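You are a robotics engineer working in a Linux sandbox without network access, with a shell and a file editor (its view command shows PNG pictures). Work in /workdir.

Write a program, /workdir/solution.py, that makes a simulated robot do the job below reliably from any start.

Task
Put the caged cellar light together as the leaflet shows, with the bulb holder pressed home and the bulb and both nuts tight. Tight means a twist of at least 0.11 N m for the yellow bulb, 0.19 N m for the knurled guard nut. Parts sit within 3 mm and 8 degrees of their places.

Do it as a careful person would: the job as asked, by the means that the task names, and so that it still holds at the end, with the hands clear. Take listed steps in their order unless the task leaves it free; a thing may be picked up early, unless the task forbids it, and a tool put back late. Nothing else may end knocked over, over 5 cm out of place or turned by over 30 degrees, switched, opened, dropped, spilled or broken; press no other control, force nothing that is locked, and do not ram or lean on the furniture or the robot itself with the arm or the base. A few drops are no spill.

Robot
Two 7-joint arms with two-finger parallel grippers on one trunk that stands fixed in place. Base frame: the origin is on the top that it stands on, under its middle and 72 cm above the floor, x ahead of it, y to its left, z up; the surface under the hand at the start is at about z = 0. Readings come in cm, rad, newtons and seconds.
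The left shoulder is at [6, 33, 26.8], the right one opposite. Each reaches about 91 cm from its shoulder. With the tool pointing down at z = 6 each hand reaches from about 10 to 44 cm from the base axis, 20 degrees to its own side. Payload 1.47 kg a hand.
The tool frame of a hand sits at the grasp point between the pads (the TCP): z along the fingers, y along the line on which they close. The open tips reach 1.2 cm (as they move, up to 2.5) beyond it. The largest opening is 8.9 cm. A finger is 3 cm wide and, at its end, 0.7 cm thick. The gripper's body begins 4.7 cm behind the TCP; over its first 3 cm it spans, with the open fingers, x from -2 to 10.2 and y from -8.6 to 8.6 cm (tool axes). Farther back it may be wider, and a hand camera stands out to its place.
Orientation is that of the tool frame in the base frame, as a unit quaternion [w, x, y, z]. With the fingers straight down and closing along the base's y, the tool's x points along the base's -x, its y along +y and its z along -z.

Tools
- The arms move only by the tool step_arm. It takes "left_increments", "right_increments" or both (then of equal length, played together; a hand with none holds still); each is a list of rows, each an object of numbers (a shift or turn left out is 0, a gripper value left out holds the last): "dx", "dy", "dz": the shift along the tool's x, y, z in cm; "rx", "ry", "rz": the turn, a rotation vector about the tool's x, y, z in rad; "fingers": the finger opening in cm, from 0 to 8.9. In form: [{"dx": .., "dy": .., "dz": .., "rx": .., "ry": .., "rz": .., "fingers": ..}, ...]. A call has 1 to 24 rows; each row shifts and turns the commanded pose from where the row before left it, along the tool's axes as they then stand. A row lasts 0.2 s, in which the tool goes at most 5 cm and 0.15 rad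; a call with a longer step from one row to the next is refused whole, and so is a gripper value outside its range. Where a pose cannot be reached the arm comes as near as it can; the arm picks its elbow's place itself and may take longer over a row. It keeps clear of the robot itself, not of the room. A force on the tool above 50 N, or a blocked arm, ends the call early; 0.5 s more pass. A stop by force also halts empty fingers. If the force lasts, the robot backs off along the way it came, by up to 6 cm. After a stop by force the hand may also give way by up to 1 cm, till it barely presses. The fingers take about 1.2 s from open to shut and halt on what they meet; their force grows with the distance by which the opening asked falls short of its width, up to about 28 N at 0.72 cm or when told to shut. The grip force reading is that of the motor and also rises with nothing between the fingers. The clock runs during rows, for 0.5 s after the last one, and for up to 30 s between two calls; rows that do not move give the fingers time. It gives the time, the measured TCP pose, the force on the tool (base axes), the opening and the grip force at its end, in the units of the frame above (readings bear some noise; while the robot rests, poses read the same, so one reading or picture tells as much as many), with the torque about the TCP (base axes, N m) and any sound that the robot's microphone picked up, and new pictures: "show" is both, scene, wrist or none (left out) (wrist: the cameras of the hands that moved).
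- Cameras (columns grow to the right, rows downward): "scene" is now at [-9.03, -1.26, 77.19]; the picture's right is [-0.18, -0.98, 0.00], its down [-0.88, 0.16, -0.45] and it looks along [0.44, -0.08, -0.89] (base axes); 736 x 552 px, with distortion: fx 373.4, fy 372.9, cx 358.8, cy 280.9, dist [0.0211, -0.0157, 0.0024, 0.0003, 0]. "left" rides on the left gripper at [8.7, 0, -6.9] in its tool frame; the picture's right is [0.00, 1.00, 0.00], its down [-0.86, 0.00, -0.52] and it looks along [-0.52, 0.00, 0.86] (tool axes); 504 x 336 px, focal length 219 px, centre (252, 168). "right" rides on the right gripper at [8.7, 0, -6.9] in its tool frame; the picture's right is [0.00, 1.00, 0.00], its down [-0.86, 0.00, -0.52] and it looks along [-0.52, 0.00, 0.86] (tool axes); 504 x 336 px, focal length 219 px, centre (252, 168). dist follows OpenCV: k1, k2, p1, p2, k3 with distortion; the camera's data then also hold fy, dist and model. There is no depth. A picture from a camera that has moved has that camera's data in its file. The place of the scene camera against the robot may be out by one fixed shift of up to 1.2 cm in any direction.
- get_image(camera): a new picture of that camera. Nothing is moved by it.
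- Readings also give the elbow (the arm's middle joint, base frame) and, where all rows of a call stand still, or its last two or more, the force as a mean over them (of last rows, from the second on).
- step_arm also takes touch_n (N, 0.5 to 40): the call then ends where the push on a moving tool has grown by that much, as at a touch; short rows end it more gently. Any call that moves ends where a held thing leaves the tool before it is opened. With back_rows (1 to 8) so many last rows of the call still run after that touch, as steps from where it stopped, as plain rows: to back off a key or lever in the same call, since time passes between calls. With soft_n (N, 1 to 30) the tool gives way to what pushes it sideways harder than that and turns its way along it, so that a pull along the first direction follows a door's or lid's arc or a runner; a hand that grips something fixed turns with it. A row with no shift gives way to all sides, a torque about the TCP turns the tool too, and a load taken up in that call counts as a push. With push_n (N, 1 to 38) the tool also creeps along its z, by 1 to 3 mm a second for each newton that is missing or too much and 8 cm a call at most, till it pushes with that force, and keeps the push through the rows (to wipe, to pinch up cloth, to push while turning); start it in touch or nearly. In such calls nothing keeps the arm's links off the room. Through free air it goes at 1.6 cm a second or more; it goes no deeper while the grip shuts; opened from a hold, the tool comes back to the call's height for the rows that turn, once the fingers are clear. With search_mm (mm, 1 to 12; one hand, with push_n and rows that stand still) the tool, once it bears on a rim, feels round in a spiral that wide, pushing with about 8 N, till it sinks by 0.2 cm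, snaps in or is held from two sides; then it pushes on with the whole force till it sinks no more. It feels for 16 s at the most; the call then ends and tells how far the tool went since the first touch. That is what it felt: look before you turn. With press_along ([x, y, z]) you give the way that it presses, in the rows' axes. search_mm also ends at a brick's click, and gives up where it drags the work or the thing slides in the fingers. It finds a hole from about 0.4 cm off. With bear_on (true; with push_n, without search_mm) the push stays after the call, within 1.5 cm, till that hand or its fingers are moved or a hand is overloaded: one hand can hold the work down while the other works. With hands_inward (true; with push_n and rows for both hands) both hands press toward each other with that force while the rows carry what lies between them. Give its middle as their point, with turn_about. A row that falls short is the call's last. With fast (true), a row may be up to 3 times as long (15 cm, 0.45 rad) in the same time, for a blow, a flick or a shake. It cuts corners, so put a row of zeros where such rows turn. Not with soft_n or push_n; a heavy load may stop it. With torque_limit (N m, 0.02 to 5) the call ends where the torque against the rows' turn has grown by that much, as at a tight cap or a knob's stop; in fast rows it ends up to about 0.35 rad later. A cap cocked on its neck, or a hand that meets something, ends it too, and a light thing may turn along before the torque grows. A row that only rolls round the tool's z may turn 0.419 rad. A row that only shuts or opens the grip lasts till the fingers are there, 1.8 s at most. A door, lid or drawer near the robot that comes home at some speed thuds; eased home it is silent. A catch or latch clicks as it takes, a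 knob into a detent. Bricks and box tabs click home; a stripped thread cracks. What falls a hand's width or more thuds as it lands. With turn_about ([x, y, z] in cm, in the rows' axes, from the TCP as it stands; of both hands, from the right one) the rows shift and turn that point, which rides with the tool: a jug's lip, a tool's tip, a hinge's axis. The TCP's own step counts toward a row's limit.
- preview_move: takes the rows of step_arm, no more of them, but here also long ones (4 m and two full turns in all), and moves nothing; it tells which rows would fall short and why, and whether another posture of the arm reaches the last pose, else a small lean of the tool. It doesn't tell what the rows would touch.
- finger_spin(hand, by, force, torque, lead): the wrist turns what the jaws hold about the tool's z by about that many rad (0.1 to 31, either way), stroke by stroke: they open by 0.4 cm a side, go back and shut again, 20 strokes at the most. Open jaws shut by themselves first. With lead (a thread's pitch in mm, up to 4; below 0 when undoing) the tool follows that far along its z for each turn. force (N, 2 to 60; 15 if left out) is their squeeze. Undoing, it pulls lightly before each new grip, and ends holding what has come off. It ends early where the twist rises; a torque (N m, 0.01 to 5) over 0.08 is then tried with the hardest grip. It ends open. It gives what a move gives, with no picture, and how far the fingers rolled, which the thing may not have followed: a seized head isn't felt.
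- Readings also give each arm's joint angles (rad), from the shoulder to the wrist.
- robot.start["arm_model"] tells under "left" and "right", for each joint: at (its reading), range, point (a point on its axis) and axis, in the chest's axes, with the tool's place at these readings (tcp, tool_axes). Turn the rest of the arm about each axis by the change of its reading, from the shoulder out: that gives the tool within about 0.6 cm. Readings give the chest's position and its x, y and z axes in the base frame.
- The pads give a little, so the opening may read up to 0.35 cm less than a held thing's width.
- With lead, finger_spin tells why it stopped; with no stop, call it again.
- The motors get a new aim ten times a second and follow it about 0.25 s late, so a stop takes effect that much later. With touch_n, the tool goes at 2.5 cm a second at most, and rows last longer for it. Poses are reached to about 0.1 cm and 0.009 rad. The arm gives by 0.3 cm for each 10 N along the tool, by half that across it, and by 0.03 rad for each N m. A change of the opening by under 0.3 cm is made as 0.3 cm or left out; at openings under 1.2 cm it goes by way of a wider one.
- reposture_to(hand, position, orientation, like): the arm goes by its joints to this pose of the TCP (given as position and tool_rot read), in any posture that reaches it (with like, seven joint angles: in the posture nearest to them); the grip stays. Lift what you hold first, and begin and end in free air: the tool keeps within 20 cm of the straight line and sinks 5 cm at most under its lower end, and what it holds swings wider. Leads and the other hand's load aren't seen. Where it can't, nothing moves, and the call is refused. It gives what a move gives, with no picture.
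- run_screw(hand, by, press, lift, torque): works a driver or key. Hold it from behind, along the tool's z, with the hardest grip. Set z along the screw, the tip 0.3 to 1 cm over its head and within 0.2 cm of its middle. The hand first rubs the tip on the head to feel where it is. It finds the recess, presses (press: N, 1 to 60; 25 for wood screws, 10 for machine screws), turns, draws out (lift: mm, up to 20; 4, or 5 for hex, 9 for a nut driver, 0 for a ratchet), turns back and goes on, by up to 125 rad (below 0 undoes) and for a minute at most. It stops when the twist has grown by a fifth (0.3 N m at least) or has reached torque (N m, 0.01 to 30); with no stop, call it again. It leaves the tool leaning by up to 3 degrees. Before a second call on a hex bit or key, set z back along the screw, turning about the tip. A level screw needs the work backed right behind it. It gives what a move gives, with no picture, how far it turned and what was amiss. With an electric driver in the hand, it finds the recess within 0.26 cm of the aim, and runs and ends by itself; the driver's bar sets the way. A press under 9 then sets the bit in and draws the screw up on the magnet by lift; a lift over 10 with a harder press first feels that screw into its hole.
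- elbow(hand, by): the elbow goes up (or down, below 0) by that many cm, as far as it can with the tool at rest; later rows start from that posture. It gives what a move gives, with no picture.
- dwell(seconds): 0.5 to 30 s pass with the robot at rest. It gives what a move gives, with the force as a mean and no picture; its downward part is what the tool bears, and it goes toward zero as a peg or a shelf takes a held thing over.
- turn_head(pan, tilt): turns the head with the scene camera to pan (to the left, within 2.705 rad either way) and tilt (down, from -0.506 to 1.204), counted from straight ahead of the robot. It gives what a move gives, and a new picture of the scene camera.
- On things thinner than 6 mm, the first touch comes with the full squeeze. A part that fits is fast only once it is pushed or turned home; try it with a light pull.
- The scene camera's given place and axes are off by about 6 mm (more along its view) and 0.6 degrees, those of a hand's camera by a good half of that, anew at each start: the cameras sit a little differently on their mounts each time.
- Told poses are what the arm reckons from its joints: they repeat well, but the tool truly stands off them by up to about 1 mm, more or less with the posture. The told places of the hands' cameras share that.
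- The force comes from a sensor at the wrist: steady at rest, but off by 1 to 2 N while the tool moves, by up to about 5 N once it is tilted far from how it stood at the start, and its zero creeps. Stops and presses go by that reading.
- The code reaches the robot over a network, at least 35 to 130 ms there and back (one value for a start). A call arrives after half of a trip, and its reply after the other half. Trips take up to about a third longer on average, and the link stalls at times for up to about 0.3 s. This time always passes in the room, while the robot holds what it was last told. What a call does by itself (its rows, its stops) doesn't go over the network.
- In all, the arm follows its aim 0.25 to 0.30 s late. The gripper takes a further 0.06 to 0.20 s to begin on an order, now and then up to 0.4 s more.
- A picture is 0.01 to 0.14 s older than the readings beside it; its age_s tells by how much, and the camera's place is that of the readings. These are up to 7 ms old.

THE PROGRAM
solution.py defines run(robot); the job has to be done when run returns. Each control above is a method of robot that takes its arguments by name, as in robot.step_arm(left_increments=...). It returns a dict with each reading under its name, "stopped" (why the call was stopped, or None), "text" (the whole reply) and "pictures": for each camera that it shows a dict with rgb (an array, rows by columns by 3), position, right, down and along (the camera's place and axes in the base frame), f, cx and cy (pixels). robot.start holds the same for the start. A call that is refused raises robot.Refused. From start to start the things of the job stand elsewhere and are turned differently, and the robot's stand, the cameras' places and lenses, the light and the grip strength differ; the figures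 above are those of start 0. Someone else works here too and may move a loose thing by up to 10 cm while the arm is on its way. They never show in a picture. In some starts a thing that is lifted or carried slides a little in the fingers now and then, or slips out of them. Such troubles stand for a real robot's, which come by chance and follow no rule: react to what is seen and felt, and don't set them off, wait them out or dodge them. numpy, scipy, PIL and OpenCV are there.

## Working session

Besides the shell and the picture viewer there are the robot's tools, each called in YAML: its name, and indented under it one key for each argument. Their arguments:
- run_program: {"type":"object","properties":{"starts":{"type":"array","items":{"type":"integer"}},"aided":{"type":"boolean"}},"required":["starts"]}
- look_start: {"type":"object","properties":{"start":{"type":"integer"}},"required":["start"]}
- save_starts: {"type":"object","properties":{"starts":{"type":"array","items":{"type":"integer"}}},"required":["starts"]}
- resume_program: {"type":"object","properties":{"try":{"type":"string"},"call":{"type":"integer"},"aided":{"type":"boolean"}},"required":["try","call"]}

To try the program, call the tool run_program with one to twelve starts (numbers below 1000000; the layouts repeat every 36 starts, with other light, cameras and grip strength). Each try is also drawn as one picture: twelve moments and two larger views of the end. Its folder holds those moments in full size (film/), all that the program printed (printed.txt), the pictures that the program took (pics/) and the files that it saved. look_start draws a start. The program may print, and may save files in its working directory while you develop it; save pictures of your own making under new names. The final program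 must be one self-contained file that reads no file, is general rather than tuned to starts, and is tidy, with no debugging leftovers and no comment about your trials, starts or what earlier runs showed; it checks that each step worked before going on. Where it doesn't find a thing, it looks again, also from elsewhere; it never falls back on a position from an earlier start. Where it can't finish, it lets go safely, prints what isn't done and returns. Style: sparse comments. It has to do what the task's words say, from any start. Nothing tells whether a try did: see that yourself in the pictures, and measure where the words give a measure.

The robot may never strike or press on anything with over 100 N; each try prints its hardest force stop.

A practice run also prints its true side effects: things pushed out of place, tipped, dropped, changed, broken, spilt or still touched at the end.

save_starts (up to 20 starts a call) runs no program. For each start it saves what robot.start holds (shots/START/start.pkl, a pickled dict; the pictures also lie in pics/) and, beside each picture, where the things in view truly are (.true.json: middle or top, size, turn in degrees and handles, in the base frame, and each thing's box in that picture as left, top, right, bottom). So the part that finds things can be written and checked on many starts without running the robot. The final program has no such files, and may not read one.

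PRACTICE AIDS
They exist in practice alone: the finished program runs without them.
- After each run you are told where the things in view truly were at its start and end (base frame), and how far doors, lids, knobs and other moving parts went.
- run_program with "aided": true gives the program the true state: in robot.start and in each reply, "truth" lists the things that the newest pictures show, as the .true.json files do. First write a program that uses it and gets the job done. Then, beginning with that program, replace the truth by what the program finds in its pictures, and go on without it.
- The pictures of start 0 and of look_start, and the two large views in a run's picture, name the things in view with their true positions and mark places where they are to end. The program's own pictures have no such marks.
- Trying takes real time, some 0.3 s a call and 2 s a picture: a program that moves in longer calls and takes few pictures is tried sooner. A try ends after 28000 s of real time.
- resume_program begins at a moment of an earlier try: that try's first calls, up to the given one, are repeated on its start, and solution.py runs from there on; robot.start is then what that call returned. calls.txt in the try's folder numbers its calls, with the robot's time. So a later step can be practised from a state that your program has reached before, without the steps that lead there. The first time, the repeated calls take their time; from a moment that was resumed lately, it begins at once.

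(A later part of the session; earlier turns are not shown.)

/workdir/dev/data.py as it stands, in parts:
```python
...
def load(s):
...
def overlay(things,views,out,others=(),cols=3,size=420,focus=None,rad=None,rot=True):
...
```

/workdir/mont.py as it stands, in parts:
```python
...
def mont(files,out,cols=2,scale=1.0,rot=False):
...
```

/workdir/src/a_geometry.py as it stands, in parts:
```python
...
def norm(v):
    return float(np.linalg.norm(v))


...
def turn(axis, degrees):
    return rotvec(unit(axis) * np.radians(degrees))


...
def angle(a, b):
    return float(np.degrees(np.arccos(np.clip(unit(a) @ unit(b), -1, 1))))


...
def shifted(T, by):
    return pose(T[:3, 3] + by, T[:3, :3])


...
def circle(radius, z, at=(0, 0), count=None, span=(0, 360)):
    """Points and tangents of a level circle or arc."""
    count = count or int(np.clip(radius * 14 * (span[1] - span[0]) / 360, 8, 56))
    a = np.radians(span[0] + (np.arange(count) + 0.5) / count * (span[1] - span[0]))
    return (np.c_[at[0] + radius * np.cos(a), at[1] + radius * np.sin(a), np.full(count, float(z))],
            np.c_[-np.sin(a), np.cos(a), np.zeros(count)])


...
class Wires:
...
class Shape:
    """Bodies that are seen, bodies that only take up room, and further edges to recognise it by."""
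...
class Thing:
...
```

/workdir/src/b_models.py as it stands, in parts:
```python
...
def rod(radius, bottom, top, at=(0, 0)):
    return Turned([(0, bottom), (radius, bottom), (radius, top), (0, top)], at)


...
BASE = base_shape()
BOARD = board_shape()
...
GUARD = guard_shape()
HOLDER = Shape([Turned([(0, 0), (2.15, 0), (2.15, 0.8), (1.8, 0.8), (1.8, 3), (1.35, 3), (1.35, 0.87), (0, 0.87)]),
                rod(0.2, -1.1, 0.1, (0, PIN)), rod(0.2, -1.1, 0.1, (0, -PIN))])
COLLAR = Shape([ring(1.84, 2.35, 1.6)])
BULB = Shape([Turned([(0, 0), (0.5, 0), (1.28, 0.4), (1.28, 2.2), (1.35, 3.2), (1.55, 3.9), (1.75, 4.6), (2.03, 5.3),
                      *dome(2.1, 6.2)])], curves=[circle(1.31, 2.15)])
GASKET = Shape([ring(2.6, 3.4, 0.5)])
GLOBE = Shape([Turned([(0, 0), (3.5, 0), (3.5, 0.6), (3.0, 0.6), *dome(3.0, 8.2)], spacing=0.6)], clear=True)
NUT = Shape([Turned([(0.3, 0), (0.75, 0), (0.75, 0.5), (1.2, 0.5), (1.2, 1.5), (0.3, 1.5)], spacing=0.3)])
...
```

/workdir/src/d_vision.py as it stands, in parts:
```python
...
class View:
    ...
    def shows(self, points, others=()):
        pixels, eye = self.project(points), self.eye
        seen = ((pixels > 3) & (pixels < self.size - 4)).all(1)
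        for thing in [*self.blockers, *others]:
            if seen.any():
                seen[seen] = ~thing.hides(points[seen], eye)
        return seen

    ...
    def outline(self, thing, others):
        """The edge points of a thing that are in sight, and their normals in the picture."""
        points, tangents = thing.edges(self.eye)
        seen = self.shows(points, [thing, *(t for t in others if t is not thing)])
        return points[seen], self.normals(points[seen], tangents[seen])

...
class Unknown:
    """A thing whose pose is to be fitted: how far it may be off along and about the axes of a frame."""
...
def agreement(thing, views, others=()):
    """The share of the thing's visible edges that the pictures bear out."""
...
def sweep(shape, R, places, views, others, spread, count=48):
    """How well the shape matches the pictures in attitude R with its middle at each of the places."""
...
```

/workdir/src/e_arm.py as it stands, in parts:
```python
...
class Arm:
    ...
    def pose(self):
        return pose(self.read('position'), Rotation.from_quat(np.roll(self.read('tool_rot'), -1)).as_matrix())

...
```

```bash
cd /workdir; cat src/e_arm.py; cat dev/build.py dev/survey0.py dev/data.py dev/t_cal.py dev/t_find.py
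```

```text
from d_vision import *  # build: drop

DOWN = np.diag([-1.0, 1.0, -1.0])
CAMERA = pose((8.7, 0, -6.9), np.array([[0, 1, 0], [-0.856, 0, -0.517], [-0.517, 0, 0.856]]).T)


class Trouble(Exception):
    """A step did not go as planned."""


def spare_room(points, needs, obstacles, enough=2.0):
    """For each set of points, the least distance to an obstacle beyond what the points need."""
    spare = np.full(points.shape[:-1], enough)
    within = enough + np.max(needs)
    low, high = points.min((0, 1)) - within, points.max((0, 1)) + within
    for thing in obstacles:
        box = apply(thing.T, corners(thing.shape.low, thing.shape.high))
        if (box.min(0) < high).all() and (box.max(0) > low).all():
            spare = np.minimum(spare, thing.distance(points, within) - needs)
    return spare.min(-1)


def carried(tools, points):
    return points @ tools[:, :3, :3].transpose(0, 2, 1) + tools[:, None, :3, 3]


def hand_room(tools, width, obstacles, load=None):
    """Spare room of the hand, and of the points that it carries, at each tool pose."""
    _, points, needs = hand(width)
    if load is not None:
        points, needs = np.r_[points, load], np.r_[needs, np.zeros(len(load))]
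    spare = spare_room(carried(tools, points[::7]), needs[::7], obstacles)
    free = spare > -0.5
    if free.any():
        spare[free] = spare_room(carried(tools[free], points), needs, obstacles)
    return spare


class Arm:
    """One arm: where it is, where it may go, and the calls that take it there."""

    def __init__(self, rig, side):
        self.rig, self.side = rig, side
        start = rig.robot.start
        self.linkage = Linkage(start['arm_model'][side], pose(start['chest position'], np.transpose(start['chest axes'])))
        self.mount = Mount()
        self.held, self.grip = None, None
        out = np.sign(self.linkage.shoulder[1])
        self.parking = pose(self.linkage.shoulder * (1, 1, 0) + (22, 17 * out, 38), turn(Z, 40 * out) @ DOWN)

    def read(self, name):
        return np.array(self.rig.state[f'{self.side}_{name}'])

    @property
    def other(self):
        return next(arm for arm in self.rig.arms if arm is not self)

    @property
    def pose(self):
        return pose(self.read('position'), Rotation.from_quat(np.roll(self.read('tool_rot'), -1)).as_matrix())

    @property
    def joints(self):
        return self.read('joint angles')

    @property
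    def width(self):
        return float(self.read('width'))

    @property
    def load(self):
        return apply(self.grip, self.held.shape.skin) if self.held else None

    def body(self, q=None):
        """The hand and the links as obstacles, now or in posture q."""
        balls, tools = self.linkage.balls(self.joints if q is None else q)
        shape = hand(self.width)[0]
        return [Thing(shape, self.pose if q is None else tools[0]),
                Thing(Shape([Balls(balls[0], Linkage.RADII)]), np.eye(4))]

    def obstacles(self, alone=False):
        """What this arm has to keep clear of; `alone` takes the other arm as parked."""
        things = [t for t in self.rig.things if t.T is not None and t is not self.held]
        return things + [self.other.linkage.column] + ([] if alone else self.other.body())

    def links_room(self, q, obstacles):
        balls, tools = self.linkage.balls(q)
        outer = np.concatenate([balls[:, 6:], carried(tools, np.array([(9.3, 0, -8.3), (0, 5, -4), (0, -5, -4), Z]))], 1)
        radii = np.r_[Linkage.RADII[6:], 3.2, 4, 4, 4]
        gaps = np.linalg.norm(outer[:, 3:, None] - balls[:, None, :7], axis=-1) - radii[3:, None] - Linkage.RADII[:7]
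        return np.minimum.reduce([spare_room(balls, Linkage.RADII, obstacles, 4.0), gaps.min((1, 2)),
                                  spare_room(outer, radii, [self.linkage.column], 4.0)])

    def postures(self, paths, obstacles, seeds=4):
        """The best first posture for each path of tool poses, and its cost."""
        count = len(paths)
        starts = np.concatenate([self.linkage.seeds(paths[:, 0], seeds), np.tile(self.joints, (count, 1, 1))], 1)
        paths = np.repeat(paths, seeds + 1, 0)
        q, cost = starts.reshape(-1, 7), np.zeros(len(paths))
        live, first = np.arange(len(paths)), np.zeros((len(paths), 7))
        for k in range(paths.shape[1]):
            reached, fine = self.linkage.solve(paths[live, k], q)
            if k:
                fine &= np.abs(reached - q).max(1) < 1.3
            else:
                first = reached
            room = self.links_room(reached, obstacles)
            fine &= room > 0.3
            cost[live] = np.maximum(cost[live], self.linkage.strain(reached) + 0.15 * (4 - room))
            cost[live[~fine]] = np.inf
            live, q = live[fine], reached[fine]
            if not len(live):
                break
        cost = (cost + 0.04 * np.abs(first - self.joints).sum(1)).reshape(count, -1)
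        return first.reshape(count, -1, 7)[np.arange(count), cost.argmin(1)], cost.min(1)

    def passable(self, a, b, obstacles):
        q = np.linspace(a, b, int(np.abs(b - a).max() / 0.05) + 2)
        room = self.links_room(q, obstacles)
        if room.min() < min(0.5, room[0], room[-1]) - 0.2:
            return False
        tools = self.linkage.chain(q)[2]
        room = hand_room(tools, self.width, obstacles, self.load)
        gone = np.r_[0, np.cumsum(np.linalg.norm(np.diff(tools[:, :3, 3], axis=0), axis=1))]
        needed = np.minimum(np.minimum(room[0] + 0.15 * gone, room[-1] + 0.15 * (gone[-1] - gone)), 1.9) - 0.2
        return bool((room >= needed).all())

    def route(self, goal):
        """Postures by which the joints get to the goal without meeting anything."""
        start, obstacles = self.joints, self.obstacles()

        def raised(q, by):
            return self.linkage.solve(shifted(self.linkage.chain(q)[2][0], by * Z), q)[0][0]

        def options():
            yield []
            for by in (7, 14, 22, 32):
                up, down = raised(start, by), raised(goal, by)
                yield from ([up], [down], [raised((start + goal) / 2, by)], [up, down])
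            rng = np.random.default_rng(0)
            for k in range(120):
                via = raised((start + goal) / 2 + rng.normal(0, 0.15 + k / 150, 7), 10)
                yield [raised(start, 4 * (k % 4)), via, raised(goal, 4 * (k // 4 % 4))]

        for vias in options():
            stops = [start, *vias, goal]
            if vias:
                tools = self.linkage.chain(vias)[2]
                if hand_room(tools, self.width, obstacles, self.load).min() < 0:
                    continue
            if all(self.passable(a, b, obstacles) for a, b in zip(stops, stops[1:])):
                return stops[1:]
        raise Trouble(f'the {self.side} arm finds no free way')

    def call(self, control, **arguments):
        try:
            reply = getattr(self.rig.robot, control)(**arguments)
        except self.rig.robot.Refused as refusal:
            raise Trouble(f'{control} was refused: {refusal}')
        self.rig.state = reply
        if self.held:
            self.held.T = self.pose @ self.grip
        return reply

    def swing_to(self, q, depth=0):
        tools = self.linkage.chain(np.linspace(self.joints, q, 13))[2]
        points = tools[:, :3, 3]
        bulge = np.linalg.norm(points - np.linspace(points[0], points[-1], 13), axis=1).max()
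        if depth < 3 and (bulge > 14 or points[:, 2].min() < min(points[0, 2], points[-1, 2]) - 3):
            self.swing_to((self.joints + q) / 2, depth + 1)
            return self.swing_to(q, depth + 1)
        quaternion = np.roll(Rotation.from_matrix(tools[-1, :3, :3]).as_quat(), 1)
        reply = self.call('reposture_to', hand=self.side, position=points[-1].tolist(),
                          orientation=quaternion.tolist(), like=q.tolist())
        if reply['stopped']:
            raise Trouble(f'the {self.side} arm was stopped: {reply["stopped"]}')

    def travel(self, q):
        for stop in self.route(q):
            if np.abs(stop - self.joints).max() > 0.01:
                self.swing_to(stop)

    def park(self):
        if norm(self.pose[:3, 3] - self.parking[:3, 3]) > 3:
            self.travel(self.postures(self.parking[None, None], self.obstacles(True), 12)[0][0])

    def step(self, rows, **options):
        return self.call('step_arm', **{f'{self.side}_increments': rows}, **options)

    def move(self, goal, stride=2.0, **options):
        """Goes straight to the goal; tells why it was stopped, if it was."""
        start = self.pose
        shift, spin = goal[:3, 3] - start[:3, 3], turn_between(start, goal) @ start[:3, :3]
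        count = int(max(norm(shift) / stride, norm(spin) / 0.1)) + 1
        rows = [dict(zip(('dx', 'dy', 'dz', 'rx', 'ry', 'rz'),
                         (np.r_[shift @ start[:3, :3] @ rotvec(spin * k / count), spin] / count).tolist()))
                for k in range(count)]
        for k in range(0, count, 24):
            stopped = self.step(rows[k:k + 24], **options)['stopped']
            if stopped:
                return stopped

    def fingers(self, width):
        self.step([{'fingers': float(np.clip(width, 0, OPEN))}])
        return self.width

    def view(self, reply):
        return View(reply['pictures'][self.side], self.mount, self.pose, self.width, self.other.body())

    def picture(self):
        return self.view(self.rig.robot.get_image(camera=self.side))

    def viewpoint(self, points, distance, elevation, bearing=None, keep_off=()):
        """The posture with the best free view of the points, near the wished place, and its cost."""
        target, obstacles = np.mean(points, 0), self.obstacles() + list(keep_off)
        wishes = np.array(list(itertools.product((0, 4, 9), (0, -12, 12, -24, 24), range(0, 360, 20), (0, 90, 180, 270))))
        wishes = wishes[np.abs(wishes[:, 1] + elevation - 52) < 38]
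        cost = 0.08 * wishes[:, 0] + 0.03 * np.abs(wishes[:, 1]) + 0.1 * (wishes[:, 3] > 0)
        if bearing is None:
            cost += 0.002 * np.abs(wrapped(wishes[:, 2] - heading(self.linkage.shoulder - target), 360))
        else:
            cost += 0.012 * np.abs(wrapped(wishes[:, 2] - bearing, 360))
        best = None, np.inf
        for batch in np.array_split(np.argsort(cost), len(cost) // 60):
            if cost[batch[0]] > best[1] - 0.5:
                break
            farther, higher, around, roll = wishes[batch].T
            facing = Rotation.from_euler('ZYZ', np.c_[around, -90 - elevation - higher, roll - 90], True).as_matrix()
            cameras = poses(target - (distance + farther)[:, None] * facing[..., 2], facing @ turn(X, -8))
            tools = cameras @ inverse(CAMERA)
            free = hand_room(tools, self.width, obstacles) > 1.9
            if not free.any():
                continue
            q, effort = self.postures(tools[free, None], obstacles)
            hidden = [np.mean(np.any([t.hides(points, eye) for t in obstacles if t.shape.opaque], 0)) if fine else 1
                      for eye, fine in zip(cameras[free, :3, 3], np.isfinite(effort))]
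            total = cost[batch][free] + effort + 4 * np.array(hidden)
            if total.min() < best[1]:
                best = q[total.argmin()], total.min()
        return best
"""build.py [dev files...]: concatenates src into solution.py; dev files are appended."""
import sys,glob,re
parts=sorted(glob.glob('/workdir/src/[a-z]_*.py'))+sys.argv[1:]
out=[]
for p in parts:
    t=''.join(l for l in open(p) if '# build: drop' not in l).strip('\n')
    out.append(t)
open('/workdir/solution.py','w').write('\n\n\n'.join(out)+'\n')
import pickle,time
class Rig:
    def __init__(self, robot):
        self.robot, self.state = robot, robot.start
        self.things = [Thing(TABLE, np.eye(4)), Thing(MAST, np.eye(4))]
        self.arms = [Arm(self, 'left'), Arm(self, 'right')]
def run(robot):
    t0=time.process_time()
    rig=Rig(robot); L,R=rig.arms; log=[]
    tr={t['name']:t for t in robot.start['truth']} if isinstance(robot.start['truth'],list) else None
    b=np.array(tr['light base']['centre'])*(1,1,0)-(0.6,0,0)
    rig.things+=[Thing(BOARD,pose(b)),Thing(BASE,pose(b)),Thing(SURROUNDINGS,pose(b)),*[Thing(LEAFLET,pose(b+(20,y,0))) for y in (-15,12)]]
    rig.things.append(Thing(Shape(hull=[Box((-25,-40,0),(25,40,14.5))]),pose(b)))
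    def shoot(arm):
        r=robot.get_image(camera=arm.side); log.append((arm.side,r['pictures'][arm.side],{k:v for k,v in rig.state.items() if k not in('pictures','arm_model')},r.get('truth')))
    for arm,views in ((L,[((4,18,0),33,65,150),((-12,12,0),33,65,30),((0,0,3),27,50,150),((0,0,3),27,60,60)]),(R,[((5,-20,0),33,65,210),((-10,-20,0),33,65,-20),((0,0,3),27,50,215),((0,0,3),27,60,-50)])):
        arm.other.park()
        for tg,d,e,az in views:
            p=b+tg
            q,c=arm.viewpoint(p+np.array([(0,0,0.2),(3,0,.2),(-3,0,.2),(0,3,.2),(0,-3,.2)])+(0,0,3.7 if tg[2] else 1.3),d,e,az)
            arm.travel(q); shoot(arm)
    pickle.dump(log,open('log.pkl','wb'))
import sys,pickle,glob,time,json
sys.path.insert(0,'/workdir/src'); sys.path.insert(0,'/workdir')
from e_arm import *
import mont
np.set_printoptions(precision=2,suppress=True,linewidth=170)
class FakeRobot:
    def __init__(s,start): s.start=start
class FakeRig:
    def __init__(s,start):
        s.robot=FakeRobot(start); s.state=start; s.things=[Thing(TABLE,np.eye(4)),Thing(MAST,np.eye(4))]
        s.arms=[Arm(s,'left'),Arm(s,'right')]
_rig={}
def load(s):
    st=pickle.load(open(f'/workdir/shots/{s}/start.pkl','rb'))
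    log=pickle.load(open(sorted(glob.glob(f'/workdir/runs/01[2-5]_start{s}/log.pkl'))[-1],'rb'))
    rig=FakeRig(st); A={a.side:a for a in rig.arms}
    first=[A[h].view(st) for h in A]
    views=[]; truth={}
    for side,pic,state,tr in log:
        rig.state=state; a=A[side]; v=a.view({'pictures':{side:pic}}); v.side=side; views.append(v)
        for t in tr: truth.setdefault(t['name'],{})[tuple(np.round(np.array(t['centre'][:2])/2)) if 'nut' in t['name'] else 0]=t
    return rig,first,views,{k:list(v.values()) for k,v in truth.items()}
def overlay(things,views,out,others=(),cols=3,size=420,focus=None,rad=None,rot=True):
    ims=[]
    for v in views:
        pts=np.concatenate([v.project(v.outline(t,[*things,*others])[0]) for t in things])
        if focus is not None:
            c=v.project(np.array(focus,float)); h=rad*v.focus/local(v.T,focus)[2]
        elif len(pts): c=(pts.min(0)+pts.max(0))/2; h=(pts.max(0)-pts.min(0)).max()/2+10
        else: continue
        k=size/2/h; A=np.array([[-k,0,size/2+k*c[0]],[0,-k,size/2+k*c[1]]])
        im=cv2.warpAffine(np.ascontiguousarray(v.rgb[...,::-1]),A,(size,size),flags=cv2.INTER_CUBIC)
        for p in np.clip(pts@A[:,:2].T+A[:,2],-9,9999): cv2.circle(im,tuple((p*4).astype(int)),4,(0,255,0),-1,cv2.LINE_AA,2)
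        ims.append(im)
    if out: mont.mont(ims,out,cols)
    return ims
from data import *
E=[]
for s in range(36):
    rig,first,views,tr=load(s); t0=time.time()
    bt=np.array(tr['light parts board'][0]['centre'])*(1,1,0)
    b=bt+np.random.default_rng(s).normal(0,0.4,3)*(1,1,0)
    board,base=Thing(BOARD,pose(b)),Thing(BASE,pose(b))
    U=lambda:[Unknown(t,(1,1,.01,.001,.001,.03),t.T) for t in(board,base)]
    fit(U(),views,rig.things,(14,12,10,8,6,5,4,3,2,2),True)
    pad=[]
    for side in('left','right'):
        m=[]
        for v in views:
            if v.side==side: P,n=v.pad_outline(); a,w=v.nearest_edges(v.project(P),n,3); m.append(np.where(w>.3,a,np.nan))
        pad.append(np.nanmedian(np.array(m).reshape(4,8,6).transpose(1,0,2).reshape(8,-1),1))
    E.append(np.r_[board.T[:2,3]-bt[:2],base.T[:2,3]-bt[:2],heading(board.T[:,0]),heading(base.T[:,0]),agreement(board,views,[base]),agreement(base,views,[board]),pad[0],pad[1],*[np.r_[a.mount.offset[:3],np.degrees(a.mount.offset[3:])] for a in rig.arms]])
    pickle.dump((board.T,base.T,[a.mount.offset for a in rig.arms]),open(f'/tmp/cal{s}.pkl','wb'))
E=np.array(E); np.set_printoptions(precision=3)
for a,b in((0,8),(8,16),(16,24),(24,36)): print(np.nanmean(E,0)[a:b],np.nanstd(E,0)[a:b],sep='\n'); print()
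print(np.abs(E[:,:6]).max(0),E[:,6:8].min(0))
from data import *
CAGE=Shape([rod(1.1,11.4,13)],GUARD.bodies[2:],[circle(3.13,.4,count=30)],[Wires([circle(3.55,z,count=24) for z in(4,8.1)],0.13)])
KINDS={'copper collar':(COLLAR,[(0,1),(15,6),(30,12)],0.5,3),'yellow bulb':(BULB,[(72,24),(83,24),(96,24)],0.6,4),'glass globe':(GLOBE,[(0,1),(11,8),(93,30)],0.7,4),
'wire guard':(CAGE,[(0,1),(8,6),(15,12)],0.6,3),'knurled guard nut':(NUT,[(0,1),(30,8),(55,8),(90,12),(180,1)],0.35,2)}
def terrain(things,xy):
    h=np.zeros(len(xy))
    for z in(1.2,1.85,3.2,4.2,5.5):
        p=np.c_[xy,np.full(len(xy),z-0.1)]
        h[np.min([t.distance(p,0.5) for t in things],0)<0]=z
    return h
def search(name,views,board,base,others,top=6):
    shape,st,grid,spread=KINDS[name]; b=board.T[:3,3]
    xs,ys=np.arange(-26,26,grid),np.arange(-37,37,grid)
    xy=np.array(np.meshgrid(xs,ys,indexing='ij')).reshape(2,-1).T+b[:2]
    H=terrain([board,base],xy).reshape(len(xs),len(ys)).astype(np.float32); Hp=np.pad(H,30)
    pl=np.c_[xy,H.ravel()+min(shape.middle[2],3)]
    sights=[v.shows(pl,others) for v in views]
    S=[];Ts=[]
    for tilt,n in st:
        for k in range(n):
            R=turn(Z,360*k/n)@turn(Y,tilt); p=(shape.skin-shape.middle)@R.T
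            cells={}
            for (i,j),z in zip(np.round(p[:,:2]/grid).astype(int)+30,p[:,2]):
                if z<p[:,2].min()+3.5: cells[i,j]=min(cells.get((i,j),99),z)
            z=np.max([Hp[i:i+len(xs),j:j+len(ys)]-z for (i,j),z in cells.items()],0).ravel()
            S.append(sweep(shape,R,np.c_[xy,z],views,sights,spread)); Ts.append((R,z))
    S=np.array(S); best=S.max(0); out=[]
    for _ in range(top):
        i=best.argmax(); near=np.linalg.norm(xy-xy[i],axis=1); sub=np.flatnonzero(near<1.0); res=[]
        for a in np.argsort(-S[:,sub].max(1))[:3]:
            j=sub[S[a,sub].argmax()]; R,z=Ts[a]; t=Thing(shape,pose(np.r_[xy[j],z[j]]-R@shape.middle,R))
            fit([Unknown(t,(1,1,.5,.3,.3,.3))],views,others,(spread+1,spread,3,2,2))
            res.append((agreement(t,views,others),best[i],t))
        out.append(max(res,key=lambda r:r[0])); best[near<2.5]=-9
    return out
if __name__=='__main__':
  for s in map(int,sys.argv[1:]):
    rig,first,views,tr=load(s); cal=pickle.load(open(f'/tmp/cal{s}.pkl','rb'))
    for a,o in zip(rig.arms,cal[2]): a.mount.offset=o
    board,base=Thing(BOARD,cal[0]),Thing(BASE,cal[1]); others=rig.things+[board,base]+[a.linkage.column for a in rig.arms]
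    save={}
    for name in KINDS:
        t0=time.time(); out=search(name,views,board,base,others); txt=[]; save[name]=[]
        for k,(agr,sw,t) in enumerate(out):
            c=apply(t.T,(0,0,6.5)) if 'wire' in name else t.middle
            e=min(((norm(c-u['centre']),u['tilt']) for u in tr[name])); good=e[0]<1
            save[name].append((good,agr,sw,t.T))
            if good: txt.append('#%d ok %.2f/%.2f e%.2f t%d/%d'%(k,agr,sw,e[0],angle(t.axis,Z),e[1]))
        bad=max([(g[1],g[2]) for g in save[name] if not g[0]],default=(0,0))
        print(s,name[-6:],' '.join(txt),'| bad %.2f/%.2f'%bad,'%.0fs'%(time.time()-t0),flush=True)
    pickle.dump(save,open(f'/tmp/found{s}.pkl','wb'))
```

View /workdir/start0/pics/000_scene.png

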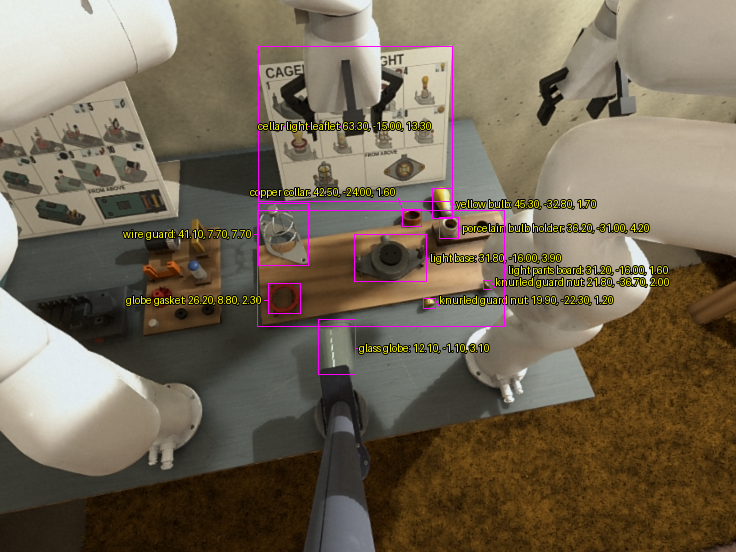

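```bash
cd /workdir; cat mont.py; ls /tmp/cal*.pkl | wc -l; cat > dev/t_look.py <<'EOF'
from data import *
s=int(sys.argv[1]); rig,first,views,tr=load(s)
mont.mont([np.ascontiguousarray(v.rgb[::-1,::-1,::-1]) for v in views],'/tmp/o.png',3)
for k,v in tr.items():
    for t in v: print(k,t['centre'],t.get('tilt'))
EOF
cd dev; python t_look.py 0
```

```text
import sys,cv2,numpy as np
def mont(files,out,cols=2,scale=1.0,rot=False):
    ims=[]
    for f in files:
        im=cv2.imread(f) if isinstance(f,str) else f
        if rot: im=im[::-1,::-1].copy()
        if scale!=1: im=cv2.resize(im,None,fx=scale,fy=scale,interpolation=cv2.INTER_CUBIC if scale>1 else cv2.INTER_AREA)
        if isinstance(f,str): cv2.putText(im,'/'.join(f.split('/')[-3:]).replace('pics/','').replace('.png',''),(3,12),0,0.4,(0,255,0),1)
        ims.append(im)
    h=max(i.shape[0] for i in ims); w=max(i.shape[1] for i in ims)
    rows=(len(ims)+cols-1)//cols
    M=np.zeros((rows*h,cols*w,3),np.uint8)
    for k,i in enumerate(ims): M[k//cols*h:k//cols*h+i.shape[0],k%cols*w:k%cols*w+i.shape[1]]=i
    cv2.imwrite(out,M)
if __name__=='__main__':
    out,cols,scale,rot=sys.argv[1],int(sys.argv[2]),float(sys.argv[3]),int(sys.argv[4])
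    mont(sys.argv[5:],out,cols,scale,rot)
36
copper collar [42.5, -24.0, 1.6] 21
globe gasket [26.2, 8.8, 2.3] 0
glass globe [12.1, -1.1, 3.1] 93
wire guard [41.1, 7.7, 7.7] 0
porcelain bulb holder [36.2, -31.0, 4.2] 0
yellow bulb [45.3, -32.8, 1.7] 83
knurled guard nut [21.8, -36.7, 2.0] 0
knurled guard nut [19.9, -22.3, 1.2] 90
light base [31.8, -16.0, 3.9] 0
projector lamp [34.8, 26.3, 4.6] 0
knurled hood nut [26.5, 25.0, 1.8] 0
knurled hood nut [26.5, 30.6, 1.8] 0
light parts board [31.2, -16.0, 1.6] 0
barrel holder [44.0, 26.3, 4.0] 0
projector parts board [36.0, 30.8, 1.4] 0
slide carrier [37.0, 34.3, 3.3] 0
cellar light leaflet [63.3, -15.0, 13.3] 0
projector base [29.3, 56.7, 5.9] 0
fan cap [25.5, 36.4, 1.6] 0
fan wheel [31.5, 35.3, 2.2] 0
```

View /tmp/o.png

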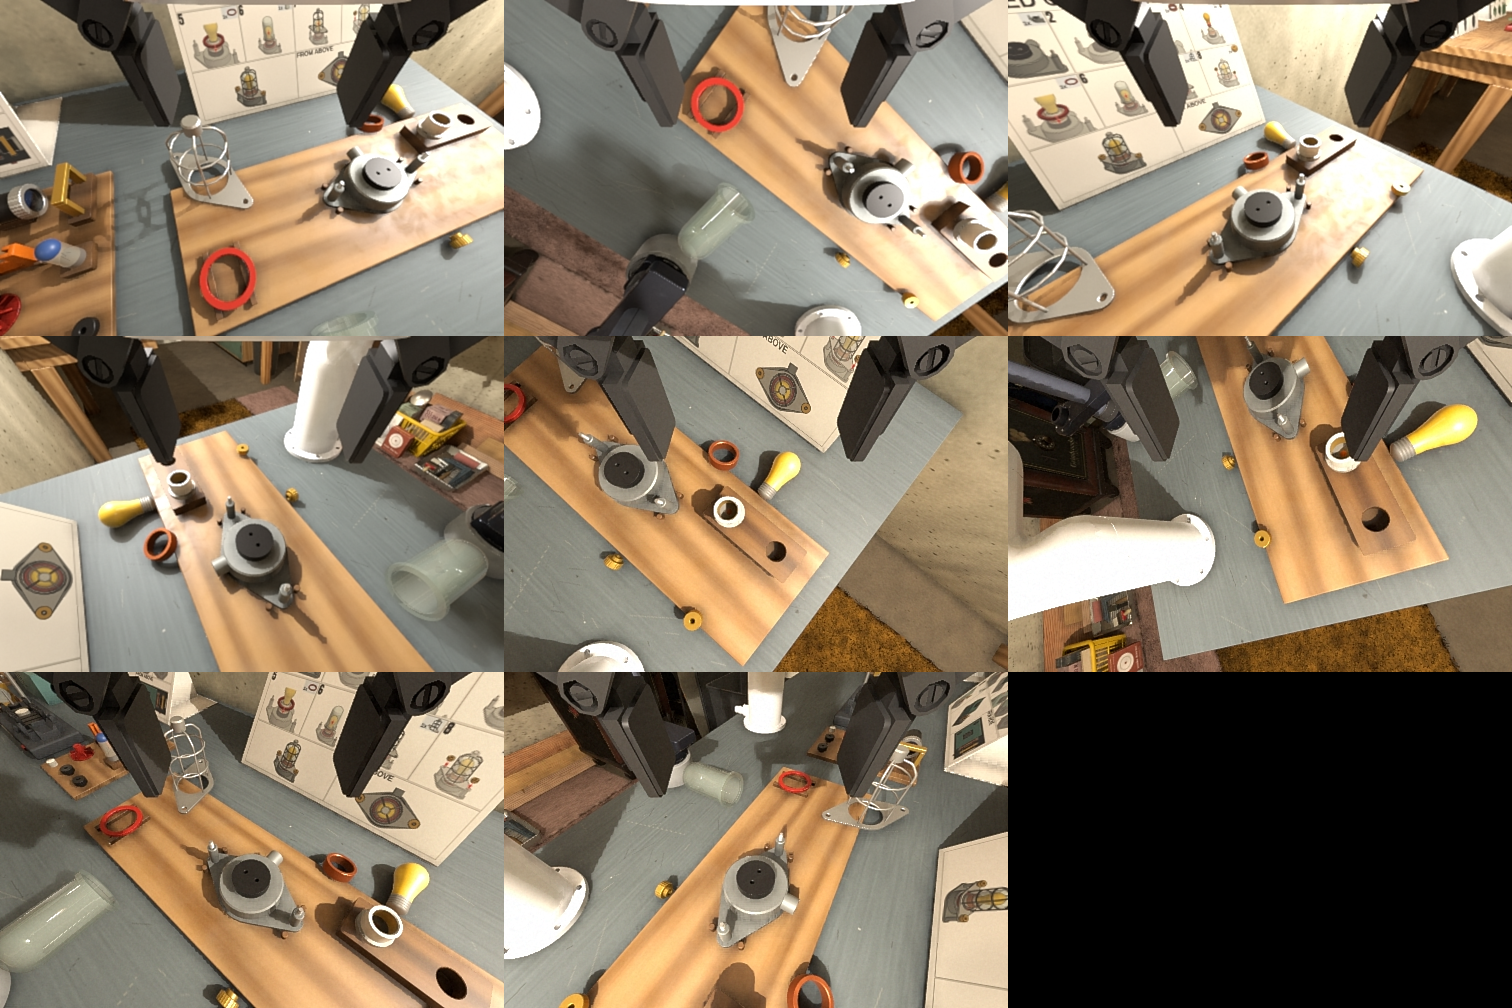

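```bash
cd /workdir/dev; mkdir -p cache; cp /tmp/cal*.pkl cache/; cat > t_ref.py <<'EOF'
from data import *
CAGE=Shape([rod(1.1,11.4,13)],GUARD.bodies[2:],[circle(3.13,.4,count=30)],[Wires([circle(3.55,z,count=24) for z in(4,8.1)],0.13)])
SH={'copper collar':COLLAR,'yellow bulb':BULB,'glass globe':GLOBE,'wire guard':GUARD,'knurled guard nut':NUT,'globe gasket':GASKET,'porcelain bulb holder':HOLDER}
def setup(s):
    rig,first,views,tr=load(s); cal=pickle.load(open(f'/workdir/dev/cache/cal{s}.pkl','rb'))
    for a,o in zip(rig.arms,cal[2]): a.mount.offset=o
    board,base=Thing(BOARD,cal[0]),Thing(BASE,cal[1]); others=rig.things+[board,base]+[a.linkage.column for a in rig.arms]
    return rig,first,views,tr,board,base,others
def refs(s): return [(n,Thing(SH[n],T)) for n,T in pickle.load(open(f'/workdir/dev/cache/ref{s}.pkl','rb'))]
if __name__=='__main__':
  for s in map(int,sys.argv[1:]):
    rig,first,views,tr,board,base,others=setup(s); out=[]; txt=[]
    for name,shape in SH.items():
        for u in tr.get(name,[]):
            c=np.array(u['centre']); tilt=u['tilt']; cand=[]
            places=c+np.array(list(itertools.product((-.3,0,.3),repeat=3)))
            sights=[v.shows(places+(0,0,1),others) for v in views]
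            for az in (range(0,360,10 if shape is not GUARD else 30) if tilt>1 else [0]):
                for sp in (range(0,180,6) if shape is GUARD else [0]):
                    R=turn(Z,az)@turn(Y,tilt)@turn(Z,sp); S=sweep(shape,R,places,views,sights,2); cand.append((S.max(),R,places[S.argmax()]))
            res=[]
            for sc,R,p in sorted(cand,key=lambda c:-c[0])[:4]:
                t=Thing(shape,pose(p-R@shape.middle,R)); fit([Unknown(t,(.2,.2,.15,.1,.1,.1))],views,others,(3,3,2,2)); res.append((agreement(t,views,others),t))
            a,t=max(res,key=lambda r:r[0]); out.append((name,t.T)); txt.append('%s %.2f e%.1f t%d/%d'%(name[-5:],a,norm(t.middle-c),angle(t.axis,Z),tilt))
    pickle.dump(out,open(f'cache/ref{s}.pkl','wb')); print(s,' | '.join(txt),flush=True)
EOF
export OMP_NUM_THREADS=1 OPENBLAS_NUM_THREADS=1
time (python t_ref.py $(seq 0 17) > /tmp/r1.txt & python t_ref.py $(seq 18 35) > /tmp/r2.txt; wait); cat /tmp/r1.txt /tmp/r2.txt
```

```text
0 ollar 0.61 e0.1 t20/21 |  bulb 0.50 e0.1 t81/83 | globe 0.23 e0.6 t91/93 | guard 0.51 e0.1 t0/0 | d nut 0.57 e0.2 t1/0 | d nut 0.36 e0.0 t89/90 | asket 0.65 e0.1 t0/0 | older 0.53 e0.1 t0/0
1 ollar 0.58 e0.1 t19/21 |  bulb 0.57 e0.3 t82/83 | globe 0.37 e0.2 t10/10 | guard 0.48 e0.1 t0/0 | d nut 0.59 e0.1 t1/0 | d nut 0.60 e0.1 t1/0 | asket 0.64 e0.1 t0/0 | older 0.58 e0.1 t0/0
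2 ollar 0.61 e0.1 t14/15 |  bulb 0.53 e0.1 t81/82 | globe 0.39 e0.2 t0/0 | guard 0.47 e0.1 t9/9 | d nut 0.58 e0.1 t2/0 | d nut 0.64 e0.2 t2/0 | asket 0.61 e0.1 t0/0 | older 0.64 e0.1 t0/0
3 ollar 0.63 e0.1 t1/0 |  bulb 0.53 e0.3 t81/82 | globe 0.34 e0.2 t0/0 | guard 0.53 e0.2 t0/0 | d nut 0.64 e0.2 t0/0 | d nut 0.62 e0.1 t2/0 | asket 0.65 e0.1 t0/0 | older 0.63 e0.2 t0/0
4 ollar 0.49 e0.1 t18/18 |  bulb 0.48 e0.1 t81/82 | globe 0.30 e0.1 t0/0 | guard 0.42 e0.2 t0/0 | d nut 0.53 e0.1 t2/0 | d nut 0.30 e0.1 t59/55 | asket 0.58 e0.1 t1/0 | older 0.54 e0.1 t0/0
5 ollar 0.48 e0.1 t25/24 |  bulb 0.44 e0.1 t81/82 | globe 0.32 e0.2 t0/0 | guard 0.42 e0.1 t0/0 | d nut 0.36 e0.2 t59/55 | d nut 0.56 e0.1 t1/0 | asket 0.57 e0.0 t0/0 | older 0.53 e0.1 t0/0
6 ollar 0.63 e0.0 t0/0 |  bulb 0.43 e0.0 t80/82 | globe 0.35 e0.2 t9/10 | guard 0.47 e0.2 t9/9 | d nut 0.57 e0.1 t1/0 | d nut 0.64 e0.1 t2/0 | asket 0.61 e0.1 t1/0 | older 0.58 e0.0 t0/0
7 ollar 0.47 e0.0 t31/31 |  bulb 0.47 e0.1 t81/82 | globe 0.33 e0.1 t10/11 | guard 0.42 e0.1 t0/0 | d nut 0.62 e0.1 t3/0 | d nut 0.55 e0.1 t1/0 | asket 0.56 e0.0 t0/0 | older 0.55 e0.1 t0/0
8 ollar 0.63 e0.2 t0/0 |  bulb 0.47 e0.1 t81/83 | globe 0.32 e0.2 t0/0 | guard 0.45 e0.2 t9/10 | d nut 0.54 e0.2 t1/0 | d nut 0.59 e0.2 t1/0 | asket 0.49 e0.2 t0/0 | older 0.56 e0.2 t0/0
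9 ollar 0.71 e0.2 t0/0 |  bulb 0.56 e0.1 t81/82 | globe 0.37 e0.1 t0/0 | guard 0.54 e0.1 t12/12 | d nut 0.60 e0.1 t2/0 | d nut 0.28 e0.4 t87/90 | asket 0.60 e0.1 t1/0 | older 0.62 e0.1 t0/0
10 ollar 0.54 e0.1 t1/0 |  bulb 0.56 e0.1 t81/82 | globe 0.38 e0.1 t11/12 | guard 0.45 e0.1 t9/10 | d nut 0.57 e0.1 t0/0 | d nut 0.60 e0.1 t2/0 | asket 0.62 e0.1 t0/0 | older 0.53 e0.0 t0/0
11 ollar 0.59 e0.1 t0/0 |  bulb 0.58 e0.1 t82/82 | globe 0.18 e0.3 t95/93 | guard 0.43 e0.2 t0/0 | d nut 0.64 e0.1 t4/0 | d nut 0.60 e0.2 t3/0 | asket 0.54 e0.1 t2/0 | older 0.54 e0.1 t0/0
12 ollar 0.63 e0.1 t0/0 |  bulb 0.52 e0.1 t81/82 | globe 0.39 e0.1 t0/0 | guard 0.26 e0.2 t6/7 | d nut 0.52 e0.1 t0/0 | d nut 0.41 e0.4 t89/90 | asket 0.63 e0.1 t3/0 | older 0.53 e0.1 t0/0
13 ollar 0.56 e0.1 t0/0 |  bulb 0.44 e0.3 t98/97 | globe 0.36 e0.1 t0/0 | guard 0.39 e0.2 t14/14 | d nut 0.56 e0.2 t4/0 | d nut 0.61 e0.1 t7/0 | asket 0.61 e0.1 t0/0 | older 0.49 e0.1 t0/0
14 ollar 0.57 e0.1 t0/0 |  bulb 0.60 e0.1 t77/78 | globe 0.37 e0.1 t0/0 | guard 0.50 e0.1 t0/0 | d nut 0.62 e0.1 t0/0 | d nut 0.56 e0.1 t1/0 | asket 0.64 e0.1 t0/0 | older 0.64 e0.1 t0/0
15 ollar 0.62 e0.2 t0/0 |  bulb 0.51 e0.3 t68/69 | globe 0.20 e0.6 t89/93 | guard 0.45 e0.1 t9/10 | d nut 0.59 e0.1 t2/0 | d nut 0.55 e0.2 t1/0 | asket 0.57 e0.1 t2/0 | older 0.54 e0.2 t0/0
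16 ollar 0.51 e0.1 t15/16 |  bulb 0.58 e0.2 t76/76 | globe 0.34 e0.1 t11/11 | guard 0.44 e0.1 t9/9 | d nut 0.53 e0.1 t0/0 | d nut 0.57 e0.1 t0/0 | asket 0.55 e0.1 t0/0 | older 0.52 e0.1 t0/0
17 ollar 0.58 e0.1 t0/0 |  bulb 0.57 e0.1 t82/84 | globe 0.25 e0.1 t94/93 | guard 0.42 e0.0 t11/11 | d nut 0.62 e0.1 t0/0 | d nut 0.61 e0.1 t0/0 | asket 0.63 e0.1 t1/0 | older 0.58 e0.1 t0/0
18 ollar 0.57 e0.1 t17/18 |  bulb 0.49 e0.2 t95/96 | globe 0.26 e0.1 t93/93 | guard 0.46 e0.2 t0/0 | d nut 0.58 e0.1 t2/0 | d nut 0.56 e0.1 t1/0 | asket 0.60 e0.1 t1/0 | older 0.58 e0.1 t0/0
19 ollar 0.61 e0.2 t18/20 |  bulb 0.66 e0.1 t81/82 | globe 0.40 e0.2 t9/10 | guard 0.49 e0.1 t11/11 | d nut 0.61 e0.2 t2/0 | d nut 0.45 e0.1 t89/90 | asket 0.63 e0.2 t0/0 | older 0.63 e0.1 t0/0
20 ollar 0.57 e0.0 t18/20 |  bulb 0.52 e0.2 t95/95 | globe 0.38 e0.2 t0/0 | guard 0.50 e0.2 t0/0 | d nut 0.58 e0.1 t0/0 | d nut 0.60 e0.1 t1/0 | asket 0.60 e0.2 t0/0 | older 0.56 e0.1 t0/0
21 ollar 0.69 e0.2 t0/0 |  bulb 0.48 e0.3 t82/83 | globe 0.38 e0.1 t0/0 | guard 0.52 e0.1 t0/0 | d nut 0.66 e0.2 t4/0 | d nut 0.71 e0.2 t1/0 | asket 0.62 e0.1 t1/0 | older 0.62 e0.2 t0/0
22 ollar 0.69 e0.1 t0/0 |  bulb 0.56 e0.2 t81/82 | globe 0.38 e0.2 t93/93 | guard 0.50 e0.1 t8/8 | d nut 0.71 e0.1 t0/0 | d nut 0.63 e0.1 t2/0 | asket 0.65 e0.2 t1/0 | older 0.64 e0.1 t0/0
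23 ollar 0.62 e0.3 t28/27 |  bulb 0.49 e0.0 t81/82 | globe 0.27 e0.5 t92/93 | guard 0.50 e0.1 t0/0 | d nut 0.58 e0.0 t0/0 | d nut 0.53 e0.0 t23/25 | asket 0.61 e0.1 t0/0 | older 0.57 e0.1 t0/0
24 ollar 0.67 e0.2 t0/0 |  bulb 0.52 e0.2 t81/82 | globe 0.36 e0.1 t0/0 | guard 0.46 e0.2 t7/8 | d nut 0.51 e0.2 t178/180 | d nut 0.59 e0.2 t0/0 | asket 0.54 e0.1 t0/0 | older 0.60 e0.2 t0/0
25 ollar 0.58 e0.1 t17/17 |  bulb 0.51 e0.1 t95/97 | globe 0.21 e0.5 t92/93 | guard 0.42 e0.1 t6/7 | d nut 0.65 e0.3 t8/0 | d nut 0.38 e0.1 t55/52 | asket 0.61 e0.1 t0/0 | older 0.51 e0.1 t0/0
26 ollar 0.56 e0.1 t0/0 |  bulb 0.43 e0.1 t81/83 | globe 0.33 e0.1 t0/0 | guard 0.43 e0.2 t0/0 | d nut 0.44 e0.2 t23/26 | d nut 0.55 e0.1 t0/0 | asket 0.60 e0.2 t0/0 | older 0.56 e0.1 t0/0
27 ollar 0.61 e0.1 t0/0 |  bulb 0.49 e0.1 t80/82 | globe 0.30 e0.2 t10/11 | guard 0.48 e0.1 t0/0 | d nut 0.58 e0.1 t2/0 | d nut 0.66 e0.1 t1/0 | asket 0.62 e0.1 t0/0 | older 0.63 e0.1 t0/0
28 ollar 0.67 e0.2 t0/0 |  bulb 0.54 e0.2 t96/96 | globe 0.33 e0.0 t92/93 | guard 0.47 e0.1 t16/16 | d nut 0.62 e0.1 t0/0 | d nut 0.67 e0.1 t2/0 | asket 0.63 e0.0 t0/0 | older 0.62 e0.1 t0/0
29 ollar 0.65 e0.2 t0/0 |  bulb 0.59 e0.2 t81/82 | globe 0.26 e0.1 t93/93 | guard 0.49 e0.1 t0/0 | d nut 0.59 e0.1 t0/0 | d nut 0.68 e0.2 t4/0 | asket 0.59 e0.1 t2/0 | older 0.59 e0.2 t0/0
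30 ollar 0.70 e0.2 t0/0 |  bulb 0.56 e0.1 t96/95 | globe 0.39 e0.1 t0/0 | guard 0.51 e0.1 t0/0 | d nut 0.63 e0.1 t1/0 | d nut 0.64 e0.1 t0/0 | asket 0.63 e0.1 t1/0 | older 0.65 e0.1 t0/0
31 ollar 0.70 e0.1 t0/0 |  bulb 0.53 e0.2 t82/82 | globe 0.21 e0.5 t93/93 | guard 0.47 e0.1 t15/15 | d nut 0.62 e0.1 t1/0 | d nut 0.61 e0.1 t0/0 | asket 0.62 e0.1 t1/0 | older 0.63 e0.1 t0/0
32 ollar 0.55 e0.1 t1/0 |  bulb 0.52 e0.2 t94/95 | globe 0.30 e0.1 t10/11 | guard 0.39 e0.3 t15/15 | d nut 0.54 e0.2 t1/0 | d nut 0.59 e0.1 t1/0 | asket 0.61 e0.1 t0/0 | older 0.59 e0.2 t0/0
33 ollar 0.53 e0.2 t1/0 |  bulb 0.43 e0.3 t82/82 | globe 0.26 e0.3 t10/11 | guard 0.41 e0.1 t8/8 | d nut 0.47 e0.2 t1/0 | d nut 0.34 e0.3 t3/0 | asket 0.59 e0.2 t0/0 | older 0.43 e0.2 t0/0
34 ollar 0.61 e0.1 t1/0 |  bulb 0.56 e0.1 t82/82 | globe 0.37 e0.2 t0/0 | guard 0.45 e0.2 t10/10 | d nut 0.62 e0.1 t0/0 | d nut 0.61 e0.1 t4/0 | asket 0.62 e0.1 t0/0 | older 0.61 e0.1 t0/0
35 ollar 0.61 e0.2 t0/0 |  bulb 0.41 e0.2 t81/82 | globe 0.33 e0.1 t12/13 | guard 0.46 e0.1 t8/8 | d nut 0.61 e0.1 t1/0 | d nut 0.41 e0.1 t88/90 | asket 0.62 e0.1 t0/0 | older 0.60 e0.1 t0/0
real	1m32.615s
user	2m47.154s
sys	0m4.775s
```

```bash
cd /workdir/dev; cat > t_show.py <<'EOF'
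from t_ref import *
ims=[]
for arg in sys.argv[2:]:
    s=int(arg); rig,first,views,tr,board,base,others=setup(s)
    for n,t in refs(s):
        if sys.argv[1] in n and (n[-3:]!='nut' or angle(t.axis,Z)>10):
            vs=sorted(views,key=lambda v:-len(v.outline(t,others)[0])/norm(v.eye-t.middle))[:2]
            r=norm(t.shape.high-t.shape.low)*0.55
            for v in vs:
                ims+=overlay([t],[v],None,others,size=330,focus=t.middle,rad=r)
                ims+=overlay([Thing(t.shape,shifted(t.T,(0,0,500)))],[v],None,others,size=330,focus=t.middle,rad=r)
mont.mont(ims,'/tmp/o.png',4)
EOF
python t_show.py globe 0 2 2>&1 | tail -3; sed -i "s/if sys.argv\[1\] in n and/if n.endswith(sys.argv[1]) and/" t_show.py; python t_show.py globe 0 11 31 2
```

```text
(no output)
```

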